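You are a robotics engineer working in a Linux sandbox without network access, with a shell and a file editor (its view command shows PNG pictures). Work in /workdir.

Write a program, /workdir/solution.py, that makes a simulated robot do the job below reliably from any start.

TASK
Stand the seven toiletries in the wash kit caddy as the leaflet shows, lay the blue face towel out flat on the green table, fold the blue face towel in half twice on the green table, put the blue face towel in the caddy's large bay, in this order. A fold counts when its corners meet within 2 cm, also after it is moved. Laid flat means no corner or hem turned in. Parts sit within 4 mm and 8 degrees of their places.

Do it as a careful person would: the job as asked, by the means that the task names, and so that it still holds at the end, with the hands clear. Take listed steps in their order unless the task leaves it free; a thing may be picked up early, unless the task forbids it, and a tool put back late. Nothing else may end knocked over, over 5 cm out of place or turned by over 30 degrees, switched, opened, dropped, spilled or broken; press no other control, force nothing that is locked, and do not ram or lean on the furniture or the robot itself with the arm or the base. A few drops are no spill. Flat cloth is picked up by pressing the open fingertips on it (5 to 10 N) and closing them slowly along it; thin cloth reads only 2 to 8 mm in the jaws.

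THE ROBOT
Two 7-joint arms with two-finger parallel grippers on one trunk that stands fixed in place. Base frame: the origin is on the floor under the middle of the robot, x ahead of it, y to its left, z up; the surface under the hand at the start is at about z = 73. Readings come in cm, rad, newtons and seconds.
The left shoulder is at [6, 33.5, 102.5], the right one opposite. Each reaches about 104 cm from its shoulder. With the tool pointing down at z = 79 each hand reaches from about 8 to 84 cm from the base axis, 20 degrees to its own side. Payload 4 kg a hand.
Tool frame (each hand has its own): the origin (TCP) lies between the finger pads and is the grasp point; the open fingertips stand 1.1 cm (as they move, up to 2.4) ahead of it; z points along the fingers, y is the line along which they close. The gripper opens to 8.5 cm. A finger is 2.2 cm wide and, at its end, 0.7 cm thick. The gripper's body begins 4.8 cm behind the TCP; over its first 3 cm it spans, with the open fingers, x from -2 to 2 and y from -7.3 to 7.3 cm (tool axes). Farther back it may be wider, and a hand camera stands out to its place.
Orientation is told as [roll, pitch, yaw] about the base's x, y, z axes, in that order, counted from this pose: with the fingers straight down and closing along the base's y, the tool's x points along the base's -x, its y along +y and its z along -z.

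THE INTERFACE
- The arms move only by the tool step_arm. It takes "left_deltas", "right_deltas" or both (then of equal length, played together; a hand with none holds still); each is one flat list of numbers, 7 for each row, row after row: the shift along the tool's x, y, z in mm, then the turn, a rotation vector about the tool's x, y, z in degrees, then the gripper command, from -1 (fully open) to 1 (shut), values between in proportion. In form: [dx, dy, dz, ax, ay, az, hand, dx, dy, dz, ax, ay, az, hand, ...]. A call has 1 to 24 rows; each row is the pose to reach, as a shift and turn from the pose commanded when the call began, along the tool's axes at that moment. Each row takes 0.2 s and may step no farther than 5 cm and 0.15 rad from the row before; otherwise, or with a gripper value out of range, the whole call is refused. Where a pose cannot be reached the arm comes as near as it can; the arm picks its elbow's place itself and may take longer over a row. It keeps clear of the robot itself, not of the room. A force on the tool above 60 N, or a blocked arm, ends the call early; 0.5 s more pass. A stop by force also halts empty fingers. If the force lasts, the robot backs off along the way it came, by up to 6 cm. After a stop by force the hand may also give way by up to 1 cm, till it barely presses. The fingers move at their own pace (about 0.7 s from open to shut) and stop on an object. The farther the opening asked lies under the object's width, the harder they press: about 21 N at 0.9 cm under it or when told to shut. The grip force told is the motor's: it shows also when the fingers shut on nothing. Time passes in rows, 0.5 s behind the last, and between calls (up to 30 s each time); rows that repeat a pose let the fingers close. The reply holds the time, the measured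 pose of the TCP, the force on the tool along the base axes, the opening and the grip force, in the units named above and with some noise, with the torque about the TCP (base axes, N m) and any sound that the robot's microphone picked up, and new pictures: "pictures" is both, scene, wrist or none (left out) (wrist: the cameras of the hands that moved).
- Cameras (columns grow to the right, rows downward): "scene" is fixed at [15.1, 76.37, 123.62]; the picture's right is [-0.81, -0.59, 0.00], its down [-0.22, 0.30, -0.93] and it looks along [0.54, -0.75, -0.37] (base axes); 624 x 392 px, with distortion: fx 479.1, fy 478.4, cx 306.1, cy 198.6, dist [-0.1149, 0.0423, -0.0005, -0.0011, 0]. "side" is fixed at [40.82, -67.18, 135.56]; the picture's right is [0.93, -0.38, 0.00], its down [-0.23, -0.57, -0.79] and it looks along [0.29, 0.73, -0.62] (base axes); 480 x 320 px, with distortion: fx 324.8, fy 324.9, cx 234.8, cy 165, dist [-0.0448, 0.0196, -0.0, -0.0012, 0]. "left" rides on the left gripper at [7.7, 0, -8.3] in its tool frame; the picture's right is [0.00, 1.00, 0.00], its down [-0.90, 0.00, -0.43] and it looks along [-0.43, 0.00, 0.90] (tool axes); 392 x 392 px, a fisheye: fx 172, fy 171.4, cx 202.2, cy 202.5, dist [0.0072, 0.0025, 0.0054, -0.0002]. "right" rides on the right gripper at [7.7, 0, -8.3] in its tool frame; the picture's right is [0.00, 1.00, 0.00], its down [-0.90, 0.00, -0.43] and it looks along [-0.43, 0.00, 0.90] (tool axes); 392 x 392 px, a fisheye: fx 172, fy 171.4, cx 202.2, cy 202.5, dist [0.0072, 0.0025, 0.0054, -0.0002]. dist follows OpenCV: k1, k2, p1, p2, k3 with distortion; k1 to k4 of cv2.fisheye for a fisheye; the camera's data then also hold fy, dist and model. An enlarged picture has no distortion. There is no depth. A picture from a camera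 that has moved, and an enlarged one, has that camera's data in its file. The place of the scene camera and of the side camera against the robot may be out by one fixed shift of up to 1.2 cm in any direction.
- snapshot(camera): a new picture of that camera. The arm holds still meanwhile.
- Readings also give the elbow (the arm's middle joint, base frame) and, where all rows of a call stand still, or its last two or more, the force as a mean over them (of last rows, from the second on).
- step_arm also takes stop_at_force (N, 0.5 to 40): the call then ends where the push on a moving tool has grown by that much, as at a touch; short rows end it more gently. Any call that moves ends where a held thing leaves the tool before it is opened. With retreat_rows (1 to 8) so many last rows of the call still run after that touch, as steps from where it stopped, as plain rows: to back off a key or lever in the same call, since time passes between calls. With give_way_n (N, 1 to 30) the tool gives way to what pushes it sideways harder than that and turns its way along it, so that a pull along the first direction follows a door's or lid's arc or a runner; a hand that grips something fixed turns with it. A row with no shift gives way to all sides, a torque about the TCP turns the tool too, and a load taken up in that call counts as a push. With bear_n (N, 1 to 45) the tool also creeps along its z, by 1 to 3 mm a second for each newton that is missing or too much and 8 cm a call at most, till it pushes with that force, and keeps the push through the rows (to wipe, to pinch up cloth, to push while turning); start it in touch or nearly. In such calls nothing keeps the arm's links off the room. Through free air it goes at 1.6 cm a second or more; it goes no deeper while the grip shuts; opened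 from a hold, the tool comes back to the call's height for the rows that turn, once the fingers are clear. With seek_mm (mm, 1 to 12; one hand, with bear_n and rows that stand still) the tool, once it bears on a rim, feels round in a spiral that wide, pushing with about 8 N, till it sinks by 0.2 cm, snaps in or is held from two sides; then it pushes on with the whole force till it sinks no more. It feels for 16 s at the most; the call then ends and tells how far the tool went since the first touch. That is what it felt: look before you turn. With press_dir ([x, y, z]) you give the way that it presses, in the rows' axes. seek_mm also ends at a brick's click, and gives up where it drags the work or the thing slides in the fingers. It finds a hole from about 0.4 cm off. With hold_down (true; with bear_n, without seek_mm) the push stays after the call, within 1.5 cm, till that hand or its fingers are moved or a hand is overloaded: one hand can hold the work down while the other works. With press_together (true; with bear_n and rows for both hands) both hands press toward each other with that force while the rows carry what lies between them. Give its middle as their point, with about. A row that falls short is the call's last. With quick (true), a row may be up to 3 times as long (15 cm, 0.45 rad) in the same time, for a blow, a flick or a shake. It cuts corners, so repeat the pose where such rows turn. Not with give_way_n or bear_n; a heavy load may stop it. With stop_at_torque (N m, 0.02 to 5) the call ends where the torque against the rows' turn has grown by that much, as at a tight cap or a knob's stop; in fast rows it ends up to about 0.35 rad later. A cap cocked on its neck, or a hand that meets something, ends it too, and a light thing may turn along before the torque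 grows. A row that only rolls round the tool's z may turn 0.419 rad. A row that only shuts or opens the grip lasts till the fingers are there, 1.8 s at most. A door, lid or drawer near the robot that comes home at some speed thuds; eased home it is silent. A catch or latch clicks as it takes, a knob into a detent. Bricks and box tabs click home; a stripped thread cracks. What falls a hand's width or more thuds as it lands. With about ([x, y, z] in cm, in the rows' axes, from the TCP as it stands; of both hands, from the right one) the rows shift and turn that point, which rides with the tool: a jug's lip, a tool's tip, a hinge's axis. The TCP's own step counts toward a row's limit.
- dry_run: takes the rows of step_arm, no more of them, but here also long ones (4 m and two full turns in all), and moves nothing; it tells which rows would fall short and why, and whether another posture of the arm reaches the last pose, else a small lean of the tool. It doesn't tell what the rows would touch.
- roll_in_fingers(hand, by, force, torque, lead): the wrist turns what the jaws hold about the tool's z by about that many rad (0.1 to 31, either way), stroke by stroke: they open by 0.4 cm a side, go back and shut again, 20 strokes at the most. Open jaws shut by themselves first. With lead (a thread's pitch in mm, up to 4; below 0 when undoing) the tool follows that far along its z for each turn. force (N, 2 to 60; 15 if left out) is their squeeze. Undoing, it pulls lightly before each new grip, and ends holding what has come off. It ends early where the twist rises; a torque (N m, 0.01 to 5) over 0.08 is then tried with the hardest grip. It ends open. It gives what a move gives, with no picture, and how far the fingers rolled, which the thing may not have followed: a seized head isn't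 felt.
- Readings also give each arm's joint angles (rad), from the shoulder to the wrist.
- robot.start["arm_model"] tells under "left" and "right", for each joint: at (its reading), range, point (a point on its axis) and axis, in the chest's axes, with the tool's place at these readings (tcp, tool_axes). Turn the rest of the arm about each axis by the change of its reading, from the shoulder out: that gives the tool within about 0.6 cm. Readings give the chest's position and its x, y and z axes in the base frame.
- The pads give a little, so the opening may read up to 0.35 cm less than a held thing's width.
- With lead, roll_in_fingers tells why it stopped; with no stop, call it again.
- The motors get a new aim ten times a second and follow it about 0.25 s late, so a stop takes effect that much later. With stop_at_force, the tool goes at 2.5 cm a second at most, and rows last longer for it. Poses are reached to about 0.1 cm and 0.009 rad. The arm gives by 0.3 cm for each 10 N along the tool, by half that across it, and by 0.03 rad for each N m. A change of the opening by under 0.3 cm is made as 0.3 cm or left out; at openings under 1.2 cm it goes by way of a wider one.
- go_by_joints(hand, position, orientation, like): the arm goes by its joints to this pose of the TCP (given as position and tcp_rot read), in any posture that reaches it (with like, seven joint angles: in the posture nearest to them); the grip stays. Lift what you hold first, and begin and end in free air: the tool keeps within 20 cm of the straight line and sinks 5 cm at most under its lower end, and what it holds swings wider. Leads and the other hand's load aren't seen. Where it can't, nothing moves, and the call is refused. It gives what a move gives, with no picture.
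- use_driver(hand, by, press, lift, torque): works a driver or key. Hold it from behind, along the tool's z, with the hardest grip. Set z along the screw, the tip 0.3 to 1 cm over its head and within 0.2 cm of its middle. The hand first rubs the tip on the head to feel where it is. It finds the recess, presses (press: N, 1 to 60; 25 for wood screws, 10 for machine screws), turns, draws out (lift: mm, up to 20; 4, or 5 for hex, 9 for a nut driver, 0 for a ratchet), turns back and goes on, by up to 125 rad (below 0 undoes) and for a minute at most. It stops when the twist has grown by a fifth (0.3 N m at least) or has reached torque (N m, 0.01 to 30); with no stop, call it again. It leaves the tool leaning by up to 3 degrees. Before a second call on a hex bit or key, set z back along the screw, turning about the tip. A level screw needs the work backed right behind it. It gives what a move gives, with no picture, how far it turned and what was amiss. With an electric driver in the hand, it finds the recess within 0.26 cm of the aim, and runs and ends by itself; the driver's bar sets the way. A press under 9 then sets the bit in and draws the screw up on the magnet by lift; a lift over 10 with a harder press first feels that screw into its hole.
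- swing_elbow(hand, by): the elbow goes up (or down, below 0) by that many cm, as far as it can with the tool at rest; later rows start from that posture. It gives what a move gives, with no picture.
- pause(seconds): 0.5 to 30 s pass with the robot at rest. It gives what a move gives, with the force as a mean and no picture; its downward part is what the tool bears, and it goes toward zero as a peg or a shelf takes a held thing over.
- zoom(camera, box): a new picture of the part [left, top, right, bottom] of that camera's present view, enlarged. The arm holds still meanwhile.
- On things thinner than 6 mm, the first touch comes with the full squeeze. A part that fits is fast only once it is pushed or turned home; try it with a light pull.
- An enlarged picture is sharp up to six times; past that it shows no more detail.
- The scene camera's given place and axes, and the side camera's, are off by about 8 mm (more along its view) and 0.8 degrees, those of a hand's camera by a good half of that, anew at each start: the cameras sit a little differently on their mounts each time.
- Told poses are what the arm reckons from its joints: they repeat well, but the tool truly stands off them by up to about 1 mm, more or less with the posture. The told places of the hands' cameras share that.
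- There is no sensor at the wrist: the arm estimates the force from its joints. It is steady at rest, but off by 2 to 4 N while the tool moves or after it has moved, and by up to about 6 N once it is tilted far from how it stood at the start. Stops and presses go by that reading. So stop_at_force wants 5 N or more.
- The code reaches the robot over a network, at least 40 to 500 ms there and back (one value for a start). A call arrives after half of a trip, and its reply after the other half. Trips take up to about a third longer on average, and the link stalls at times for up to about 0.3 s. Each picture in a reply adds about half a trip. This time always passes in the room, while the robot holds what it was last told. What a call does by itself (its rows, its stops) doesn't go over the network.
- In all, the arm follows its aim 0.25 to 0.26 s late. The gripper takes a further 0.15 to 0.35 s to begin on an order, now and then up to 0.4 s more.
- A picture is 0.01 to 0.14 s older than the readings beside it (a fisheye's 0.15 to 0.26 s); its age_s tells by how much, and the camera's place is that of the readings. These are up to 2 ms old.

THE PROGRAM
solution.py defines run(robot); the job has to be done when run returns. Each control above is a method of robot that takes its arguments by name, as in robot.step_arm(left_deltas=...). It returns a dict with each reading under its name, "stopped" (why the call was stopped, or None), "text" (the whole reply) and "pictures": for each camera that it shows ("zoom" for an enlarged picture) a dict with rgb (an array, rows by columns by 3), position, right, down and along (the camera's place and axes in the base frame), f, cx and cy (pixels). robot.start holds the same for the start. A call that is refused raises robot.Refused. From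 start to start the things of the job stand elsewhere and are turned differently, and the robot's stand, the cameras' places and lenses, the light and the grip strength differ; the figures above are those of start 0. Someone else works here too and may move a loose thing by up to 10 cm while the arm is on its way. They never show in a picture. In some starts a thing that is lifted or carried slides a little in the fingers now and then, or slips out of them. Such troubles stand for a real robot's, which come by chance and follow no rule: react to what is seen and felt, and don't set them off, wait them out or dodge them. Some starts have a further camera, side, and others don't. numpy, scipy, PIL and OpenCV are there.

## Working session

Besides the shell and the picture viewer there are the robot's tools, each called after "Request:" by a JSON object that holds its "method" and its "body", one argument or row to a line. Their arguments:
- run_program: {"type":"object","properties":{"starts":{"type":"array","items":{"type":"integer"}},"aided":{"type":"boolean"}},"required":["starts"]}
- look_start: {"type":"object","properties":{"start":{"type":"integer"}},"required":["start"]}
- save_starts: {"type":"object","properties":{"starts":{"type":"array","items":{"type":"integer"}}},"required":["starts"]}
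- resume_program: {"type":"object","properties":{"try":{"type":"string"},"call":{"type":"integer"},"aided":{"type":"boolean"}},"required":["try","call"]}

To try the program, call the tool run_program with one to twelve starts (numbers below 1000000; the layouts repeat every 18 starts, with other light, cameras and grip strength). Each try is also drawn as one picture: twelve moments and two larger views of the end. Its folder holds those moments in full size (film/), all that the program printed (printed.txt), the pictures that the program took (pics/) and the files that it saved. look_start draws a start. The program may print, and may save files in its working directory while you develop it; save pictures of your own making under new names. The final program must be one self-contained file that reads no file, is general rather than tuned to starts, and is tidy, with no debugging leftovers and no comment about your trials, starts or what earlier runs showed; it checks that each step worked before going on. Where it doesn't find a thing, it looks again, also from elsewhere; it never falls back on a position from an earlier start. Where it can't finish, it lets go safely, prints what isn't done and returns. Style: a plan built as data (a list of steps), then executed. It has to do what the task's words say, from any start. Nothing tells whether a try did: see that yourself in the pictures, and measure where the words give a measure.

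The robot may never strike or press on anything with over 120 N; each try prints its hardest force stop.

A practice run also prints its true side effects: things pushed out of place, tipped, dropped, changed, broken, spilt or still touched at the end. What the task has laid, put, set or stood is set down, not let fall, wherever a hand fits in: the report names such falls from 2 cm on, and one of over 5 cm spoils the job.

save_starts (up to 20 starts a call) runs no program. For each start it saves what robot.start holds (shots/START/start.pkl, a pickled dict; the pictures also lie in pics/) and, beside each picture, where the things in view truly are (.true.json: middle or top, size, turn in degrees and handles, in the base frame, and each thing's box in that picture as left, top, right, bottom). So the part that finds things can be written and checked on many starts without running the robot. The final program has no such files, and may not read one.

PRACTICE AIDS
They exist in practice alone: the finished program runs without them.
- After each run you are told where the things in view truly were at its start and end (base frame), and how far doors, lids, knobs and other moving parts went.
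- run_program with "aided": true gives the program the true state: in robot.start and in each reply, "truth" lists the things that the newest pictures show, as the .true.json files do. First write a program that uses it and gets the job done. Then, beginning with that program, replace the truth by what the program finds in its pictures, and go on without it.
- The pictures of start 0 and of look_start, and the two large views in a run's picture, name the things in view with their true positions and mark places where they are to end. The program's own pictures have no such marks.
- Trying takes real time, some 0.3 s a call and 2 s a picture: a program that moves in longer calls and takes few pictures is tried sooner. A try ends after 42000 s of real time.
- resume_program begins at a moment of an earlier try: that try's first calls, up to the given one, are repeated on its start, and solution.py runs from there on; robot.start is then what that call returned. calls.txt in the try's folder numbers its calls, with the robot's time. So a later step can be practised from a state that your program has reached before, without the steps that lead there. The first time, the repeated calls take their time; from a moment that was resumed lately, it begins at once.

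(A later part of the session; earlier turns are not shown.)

```bash
cd /workdir && wc -l dev/p[1-6]_*.py && cat dev/mk.sh && cat dev/p1_*.py
```

```text
   378 dev/p1_core.py
    98 dev/p2_edges.py
   424 dev/p3_things.py
   675 dev/p4_toiletries.py
   397 dev/p5_towel.py
    83 dev/p6_plan.py
  2055 total
#!/bin/bash
cd /workdir; cat "$@" > solution.py; python3 -m py_compile solution.py; date
"""Stand seven toiletries in the wash kit caddy, then lay out, fold and stow the face towel.

Lengths are in cm and angles in rad, in the base frame. A pose is [x, y, z, lean x, lean y, yaw]:
the tool points down, is turned by yaw, and is then leaned by the rotation vector (lean x, lean y).
"""
import itertools
from collections import Counter, namedtuple
from contextlib import suppress
from functools import partial

import cv2
import numpy as np
from scipy import ndimage
from scipy.optimize import least_squares
from scipy.spatial.transform import Rotation

HANDS = ("left", "right")
SIDE = {"left": 1.0, "right": -1.0}
DOWN = np.diag([-1.0, 1.0, -1.0])
UP = np.array([0.0, 0.0, 1.0])
OPEN = 8.5
WRIST_BEHIND_TCP = 31.0
WRIST_REACH = (26.6, 70.5)
ROW_TURN = 0.13


class Trouble(Exception):
    """A step did not work."""


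# ---------------------------------------------------------------- geometry

def unit(v):
    v = np.asarray(v, float)
    return v / (np.linalg.norm(v) + 1e-12)


def heading(angle):
    return np.array([np.cos(angle), np.sin(angle)])


def angle_of(v):
    return float(np.arctan2(v[1], v[0]))


def left_of(v):
    return np.array([-v[1], v[0]])


def wrapped(angle, period=2 * np.pi):
    return (angle + period / 2) % period - period / 2


def turned(vector):
    return Rotation.from_rotvec(vector).as_matrix()


def make_pose(xy, z, yaw=0.0, lean=(0.0, 0.0)):
    return np.array([xy[0], xy[1], z, lean[0], lean[1], yaw], float)


def lean_toward(direction, angle):
    """The lean that swings the fingertips toward a level direction."""
    return -left_of(direction) * angle


def axes_of(pose):
    return turned([pose[3], pose[4], 0.0]) @ turned([0.0, 0.0, pose[5]]) @ DOWN


def pose_of(position, axes, near_yaw):
    back = -axes[:, 2]
    hinge = np.cross(UP, back)
    lean = unit(hinge) * np.arctan2(np.linalg.norm(hinge), back[2])
    flat = turned(-lean) @ axes @ DOWN
    yaw = near_yaw + wrapped(np.arctan2(flat[1, 0], flat[0, 0]) - near_yaw)
    return np.array([*position, lean[0], lean[1], yaw])


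def shifted(pose, shift):
    pose = np.array(pose, float)
    pose[:len(shift)] += shift
    return pose


def raised(pose, by):
    return shifted(pose, [0.0, 0.0, by])


def tip_length(opening):
    """How far the fingertips stand ahead of the TCP."""
    return float(np.interp(opening, [0, 2, 4, 5, 6, 8.5], [2.42, 2.42, 2.27, 2.12, 1.9, 1.1]))


def tips_at(pose, opening=0.0):
    """The TCP pose that puts the fingertips where the given pose is."""
    return shifted(pose, -axes_of(pose)[:, 2] * tip_length(opening))


def tips_of(pose, opening=0.0):
    return shifted(pose, axes_of(pose)[:, 2] * tip_length(opening))


# ---------------------------------------------------------------- cameras

class View:
    """One picture with its camera; `error` is the mount's shift and turn in camera axes."""

    def __init__(self, picture, error=np.zeros(6)):
        self.picture = picture
        self.rgb = picture.get("rgb")
        axes = np.column_stack([picture["right"], picture["down"], picture["along"]])
        self.place = np.asarray(picture["position"], float) + axes @ error[:3]
        self.axes = axes @ turned(error[3:])
        self.focal = np.array([picture["f"], picture.get("fy", picture["f"])])
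        self.middle = np.array([picture["cx"], picture["cy"]])

    def project(self, points):
        local = (np.asarray(points, float) - self.place) @ self.axes
        model, k = self.picture.get("model"), self.picture.get("dist")
        if model == "fisheye":
            radius = np.hypot(local[..., 0], local[..., 1]) + 1e-9
            angle = np.arctan2(radius, local[..., 2])
            scale = angle * np.polyval([k[3], k[2], k[1], k[0], 1.0], angle ** 2) / radius
        else:
            scale = 1.0 / np.maximum(local[..., 2], 1e-3)
            if model == "radial":
                square = np.minimum((local[..., :2] ** 2).sum(-1) * scale ** 2, 2.0)
                scale = scale * (1 + k[0] * square + k[1] * square ** 2)
        return local[..., :2] * scale[..., None] * self.focal + self.middle

    def shows(self, pixels, margin=1.0):
        size = np.array(self.rgb.shape[1::-1])
        return ((pixels >= margin) & (pixels <= size - 1 - margin)).all(-1)

    def covered_by(self, bodies):
        """An image of where the bodies show, each given by points round it."""
        mask = np.zeros(self.rgb.shape[:2], np.uint8)
        for body in bodies:
            body = body[(body - self.place) @ self.axes[:, 2] > 1.0]
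            if len(body):
                cv2.fillConvexPoly(mask, cv2.convexHull(np.int32(self.project(body))), 1)
        return cv2.dilate(mask, np.ones((7, 7)))

    def hides(self, bodies, points):
        return self.sample(self.project(points), self.covered_by(bodies)) > 0

    def sample(self, pixels, image=None):
        """Interpolated values of the picture, or of an image made from it."""
        image = self.rgb if image is None else image
        flat = np.clip(pixels, -9, 9999).astype(np.float32).reshape(-1, 2)
        count = len(flat)
        flat = np.resize(flat, (-(-count // 2048), 2048, 2))
        values = cv2.remap(image.astype(np.float32), flat, None, cv2.INTER_LINEAR,
                           borderMode=cv2.BORDER_REPLICATE)
        return values.reshape(-1, *image.shape[2:])[:count].reshape(pixels.shape[:-1] + image.shape[2:])


# ---------------------------------------------------------------- the robot

class Arm:
    """The kinematic model of one arm, and what is known of its state."""

    def __init__(self, hand, start):
        model = start["arm_model"][hand]
        chest, origin = np.array(start["chest axes"]).T, np.array(start["chest position"])
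        self.hand, self.side = hand, SIDE[hand]
        self.home = np.array(model["at"])
        self.limits = np.array(model["range"])
        self.points = np.array(model["point"]) @ chest.T + origin
        self.hinges = np.array(model["axis"]) @ chest.T
        self.tcp = chest @ model["tcp"] + origin
        self.tool = chest @ np.array(model["tool_axes"]).T
        self.shoulder = self.points[1]
        self.pose = np.zeros(6)
        self.read(start)
        self.asked = self.opening if self.opening > 8.0 else 0.0

    def read(self, reply):
        name = self.hand + "_"
        self.joints = np.array(reply[name + "joint angles"])
        self.opening = reply[name + "grip_width"]
        self.force = np.array(reply[name + "contact_force"])
        self.axes = Rotation.from_euler("xyz", reply[name + "tcp_rot"]).as_matrix() @ DOWN
        position = reply[name + "position"]
        self.pose = pose_of(position, self.axes,
                            self.bearing(position) + self.side * (np.pi - self.joints[6]))

    def bearing(self, place):
        return angle_of(np.asarray(place[:2]) - self.shoulder[:2])

    def last_joint(self, pose):
        """About where the wrist's last joint stands at a pose."""
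        return np.pi - self.side * (pose[5] - self.bearing(pose))

    def is_twisted(self):
        """Whether the posture leaves the upper arm or the forearm little room to turn."""
        return np.abs(self.joints[[0, 2, 4]]).max() > 2.4 or (self.joints[1] < 0 and abs(self.joints[0]) > 1.5)

    def unwound(self, pose, near=None, slack=0.3):
        """The same pose with the full turn of yaw that the wrist can take."""
        near = self.pose[5] if near is None else near
        options = [shifted(pose, [0, 0, 0, 0, 0, 2 * np.pi * k]) for k in range(-3, 4)]
        return min((p for p in options if abs(self.last_joint(p)) <= np.pi + slack),
                   key=lambda p: abs(p[5] - near))

    def stretch(self, pose):
        """How far the wrist would have to go out beyond its reach (above 0) or in (below 0)."""
        distance = np.linalg.norm(pose[:3] - WRIST_BEHIND_TCP * axes_of(pose)[:, 2] - self.shoulder)
        return distance - np.clip(distance, *WRIST_REACH)

    def in_reach(self, pose, level=False):
        """The pose, leaned as little as the reach needs; level keeps both fingertips equally high."""
        direction = heading(self.bearing(pose)) * np.sign(self.stretch(pose))
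        if level:
            direction = heading(pose[5]) * np.sign(heading(pose[5]) @ direction)
        for angle in np.arange(0.0, 0.8, 0.03):
            leaned = shifted(pose, [0, 0, 0, *lean_toward(direction, angle)])
            if self.stretch(leaned) == 0:
                break
        return leaned

    def forward(self, joints):
        """The joints' places, the TCP and the tool's axes at the given joint angles."""
        axes, origin, places = np.eye(3), np.zeros(3), []
        turns = Rotation.from_rotvec(self.hinges * (joints - self.home)[:, None]).as_matrix()
        for turn, point in zip(turns, self.points):
            places.append(axes @ point + origin)
            origin = origin + axes @ (point - turn @ point)
            axes = axes @ turn
        return np.array(places), axes @ self.tcp + origin, axes @ self.tool

    def posture(self, pose):
        """Joint angles for a pose, with the elbow high and a little outward."""
        axes, bearing = axes_of(pose), self.bearing(pose)
        outward = np.append(left_of(heading(bearing)) * self.side, 0.0)

        def misfit(joints):
            places, tcp, tool = self.forward(joints)
            return np.r_[tcp - pose[:3], 30 * Rotation.from_matrix(tool.T @ axes).as_rotvec(),
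                         0.01 * ((places[3] - self.shoulder) @ outward - 4.0),
                         0.5 * max(0.0, abs(joints[6]) - 2.5)]

        guess = np.array([-self.side * bearing, 0.7, 0.0, 1.3, 0.0, 1.1,
                          np.clip(self.last_joint(pose), -2.6, 2.6)])
        low, high = self.limits[:, 0] + 0.05, self.limits[:, 1] - 0.05
        return least_squares(misfit, np.clip(guess, low, high), bounds=(low, high), max_nfev=40).x


class Body:
    """Moves the arms and takes pictures."""

    def __init__(self, robot):
        self.robot = robot
        self.arms = {hand: Arm(hand, robot.start) for hand in HANDS}
        self.camera_error = {hand: np.zeros(6) for hand in HANDS}
        self.lens, self.mount, self.at_rest = {}, {}, True
        for hand, arm in self.arms.items():
            picture = robot.start["pictures"][hand]
            view = View(picture)
            self.lens[hand] = picture
            self.mount[hand] = (arm.axes.T @ (view.place - arm.pose[:3]), arm.axes.T @ view.axes)

    def read(self, reply):
        for arm in self.arms.values():
            arm.read(reply)
        self.at_rest = False
        return reply

    def rest(self, seconds=0.5):
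        if not self.at_rest:
            self.read(self.robot.pause(seconds=seconds))
            self.at_rest = True

    def play(self, rows, **options):
        """Plays rows (pose and opening) for one or both hands; returns why it stopped, or None."""
        count, done = len(next(iter(rows.values()))), 0
        while done < count:
            take = min(24, count - done)
            while take > 1 and any(abs(path[done + take - 1][5] - self.arms[hand].pose[5]) > 2.8
                                   for hand, path in rows.items()):
                take -= 1
            deltas = {}
            for hand, path in rows.items():
                arm, numbers = self.arms[hand], []
                for row in path[done:done + take]:
                    numbers += [*(10 * arm.axes.T @ (row[:3] - arm.pose[:3])),
                                *Rotation.from_matrix(arm.axes.T @ axes_of(row)).as_rotvec(degrees=True),
                                np.clip(1 - 2 * row[6] / OPEN, -1, 1)]
                deltas[hand + "_deltas"] = [float(number) for number in numbers]
            try:
                stopped = self.read(self.robot.step_arm(**deltas, **options))["stopped"]
            except self.robot.Refused as refusal:
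                return f"refused: {refusal}"
            done += take
            for hand, path in rows.items():
                self.arms[hand].asked = path[done - 1][6]
            if stopped:
                return stopped
        return None

    def follow(self, legs, opening=None, step=4.0, rows=1, **options):
        """Straight legs through each hand's poses, at most `step` a row and at least `rows` a leg."""
        legs = {hand: np.atleast_2d(poses) for hand, poses in legs.items()}
        here = {hand: np.append(self.arms[hand].pose, self.arms[hand].asked) for hand in legs}
        paths = {hand: [] for hand in legs}
        for index in range(len(next(iter(legs.values())))):
            there = {hand: np.append(poses[index], here[hand][6] if opening is None else opening)
                     for hand, poses in legs.items()}
            ways = [there[hand] - here[hand] for hand in legs]
            count = int(np.ceil(max(rows, *(np.linalg.norm(way[:3]) / step for way in ways),
                                    *(np.linalg.norm(way[3:6]) / ROW_TURN for way in ways))))
            for hand in legs:
                paths[hand] += list(np.linspace(here[hand], there[hand], count + 1)[1:])
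            here = there
        return self.play(paths, **options)

    def miss(self, hand, pose):
        """How far a hand is from a pose, with a turn counted at a hand's length."""
        arm = self.arms[hand]
        turn = Rotation.from_matrix(arm.axes.T @ axes_of(pose)).magnitude()
        return float(np.linalg.norm(arm.pose[:3] - pose[:3]) + 10 * turn)

    def move(self, legs, opening=None, step=4.0, rows=1, within=1.0):
        """Like follow, but the hands have to arrive."""
        stopped = self.follow(legs, opening, step, rows)
        ends = {hand: np.atleast_2d(poses)[-1] for hand, poses in legs.items()}
        if not stopped and max(self.miss(hand, end) for hand, end in ends.items()) > within:
            stopped = self.follow(ends, opening, step=min(step, 2.0))
        if stopped or max(self.miss(hand, end) for hand, end in ends.items()) > within:
            raise Trouble(stopped or "a hand did not reach its place")

    def grip(self, hands, opening, rows=1):
        return self.follow({hand: self.arms[hand].pose for hand in hands}, opening, rows=rows)

    def swing(self, hand, pose):
        """Goes by the joints, through free air, and ends in a roomy posture."""
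        arm = self.arms[hand]
        orientation = Rotation.from_matrix(axes_of(pose) @ DOWN).as_euler("xyz")
        try:
            self.read(self.robot.go_by_joints(
                hand=hand, position=[float(v) for v in pose[:3]],
                orientation=[float(v) for v in orientation], like=[float(v) for v in arm.posture(pose)]))
        except self.robot.Refused:
            pass
        if self.miss(hand, pose) > 0.5 or abs(arm.pose[5] - pose[5]) > 1.0:
            self.move({hand: pose})

    def camera(self, hand, pose=None):
        """The hand's camera, at the present or another pose, without a picture."""
        pose = self.arms[hand].pose if pose is None else pose
        offset, axes = self.mount[hand]
        right, down, along = (axes_of(pose) @ axes).T
        return View(dict(self.lens[hand], position=pose[:3] + axes_of(pose) @ offset,
                         right=right, down=down, along=along), self.camera_error[hand])

    def camera_over(self, hand, place, yaw, lean=(0.0, 0.0)):
        """The pose that puts the hand's camera at a place."""
        pose = make_pose(place, place[2], yaw, lean)
        return shifted(pose, -axes_of(pose) @ self.mount[hand][0])

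    def look(self, hand, points):
        """An enlarged picture from the hand's camera that holds the given points."""
        self.rest()
        camera = self.camera(hand)
        pixels = camera.project(np.reshape(points, (-1, 3)))
        size = np.array(camera.rgb.shape[1::-1])
        low, high = np.clip(pixels.min(0), 30, size - 70), np.clip(pixels.max(0), 70, size - 30)
        middle, half = (low + high) / 2, np.maximum((high - low) / 2, 20)
        box = np.r_[np.maximum(middle - half, 0), np.minimum(middle + half, size)]
        reply = self.robot.zoom(camera=hand, box=[int(round(v)) for v in box])
        return View(reply["pictures"]["zoom"], self.camera_error[hand])


def block(middle, half):
    """The eight corners of an upright box."""
    signs = np.array([[x, y, z] for x in (-1, 1) for y in (-1, 1) for z in (-1, 1)])
    return np.asarray(middle, float) + signs * np.asarray(half, float)
```

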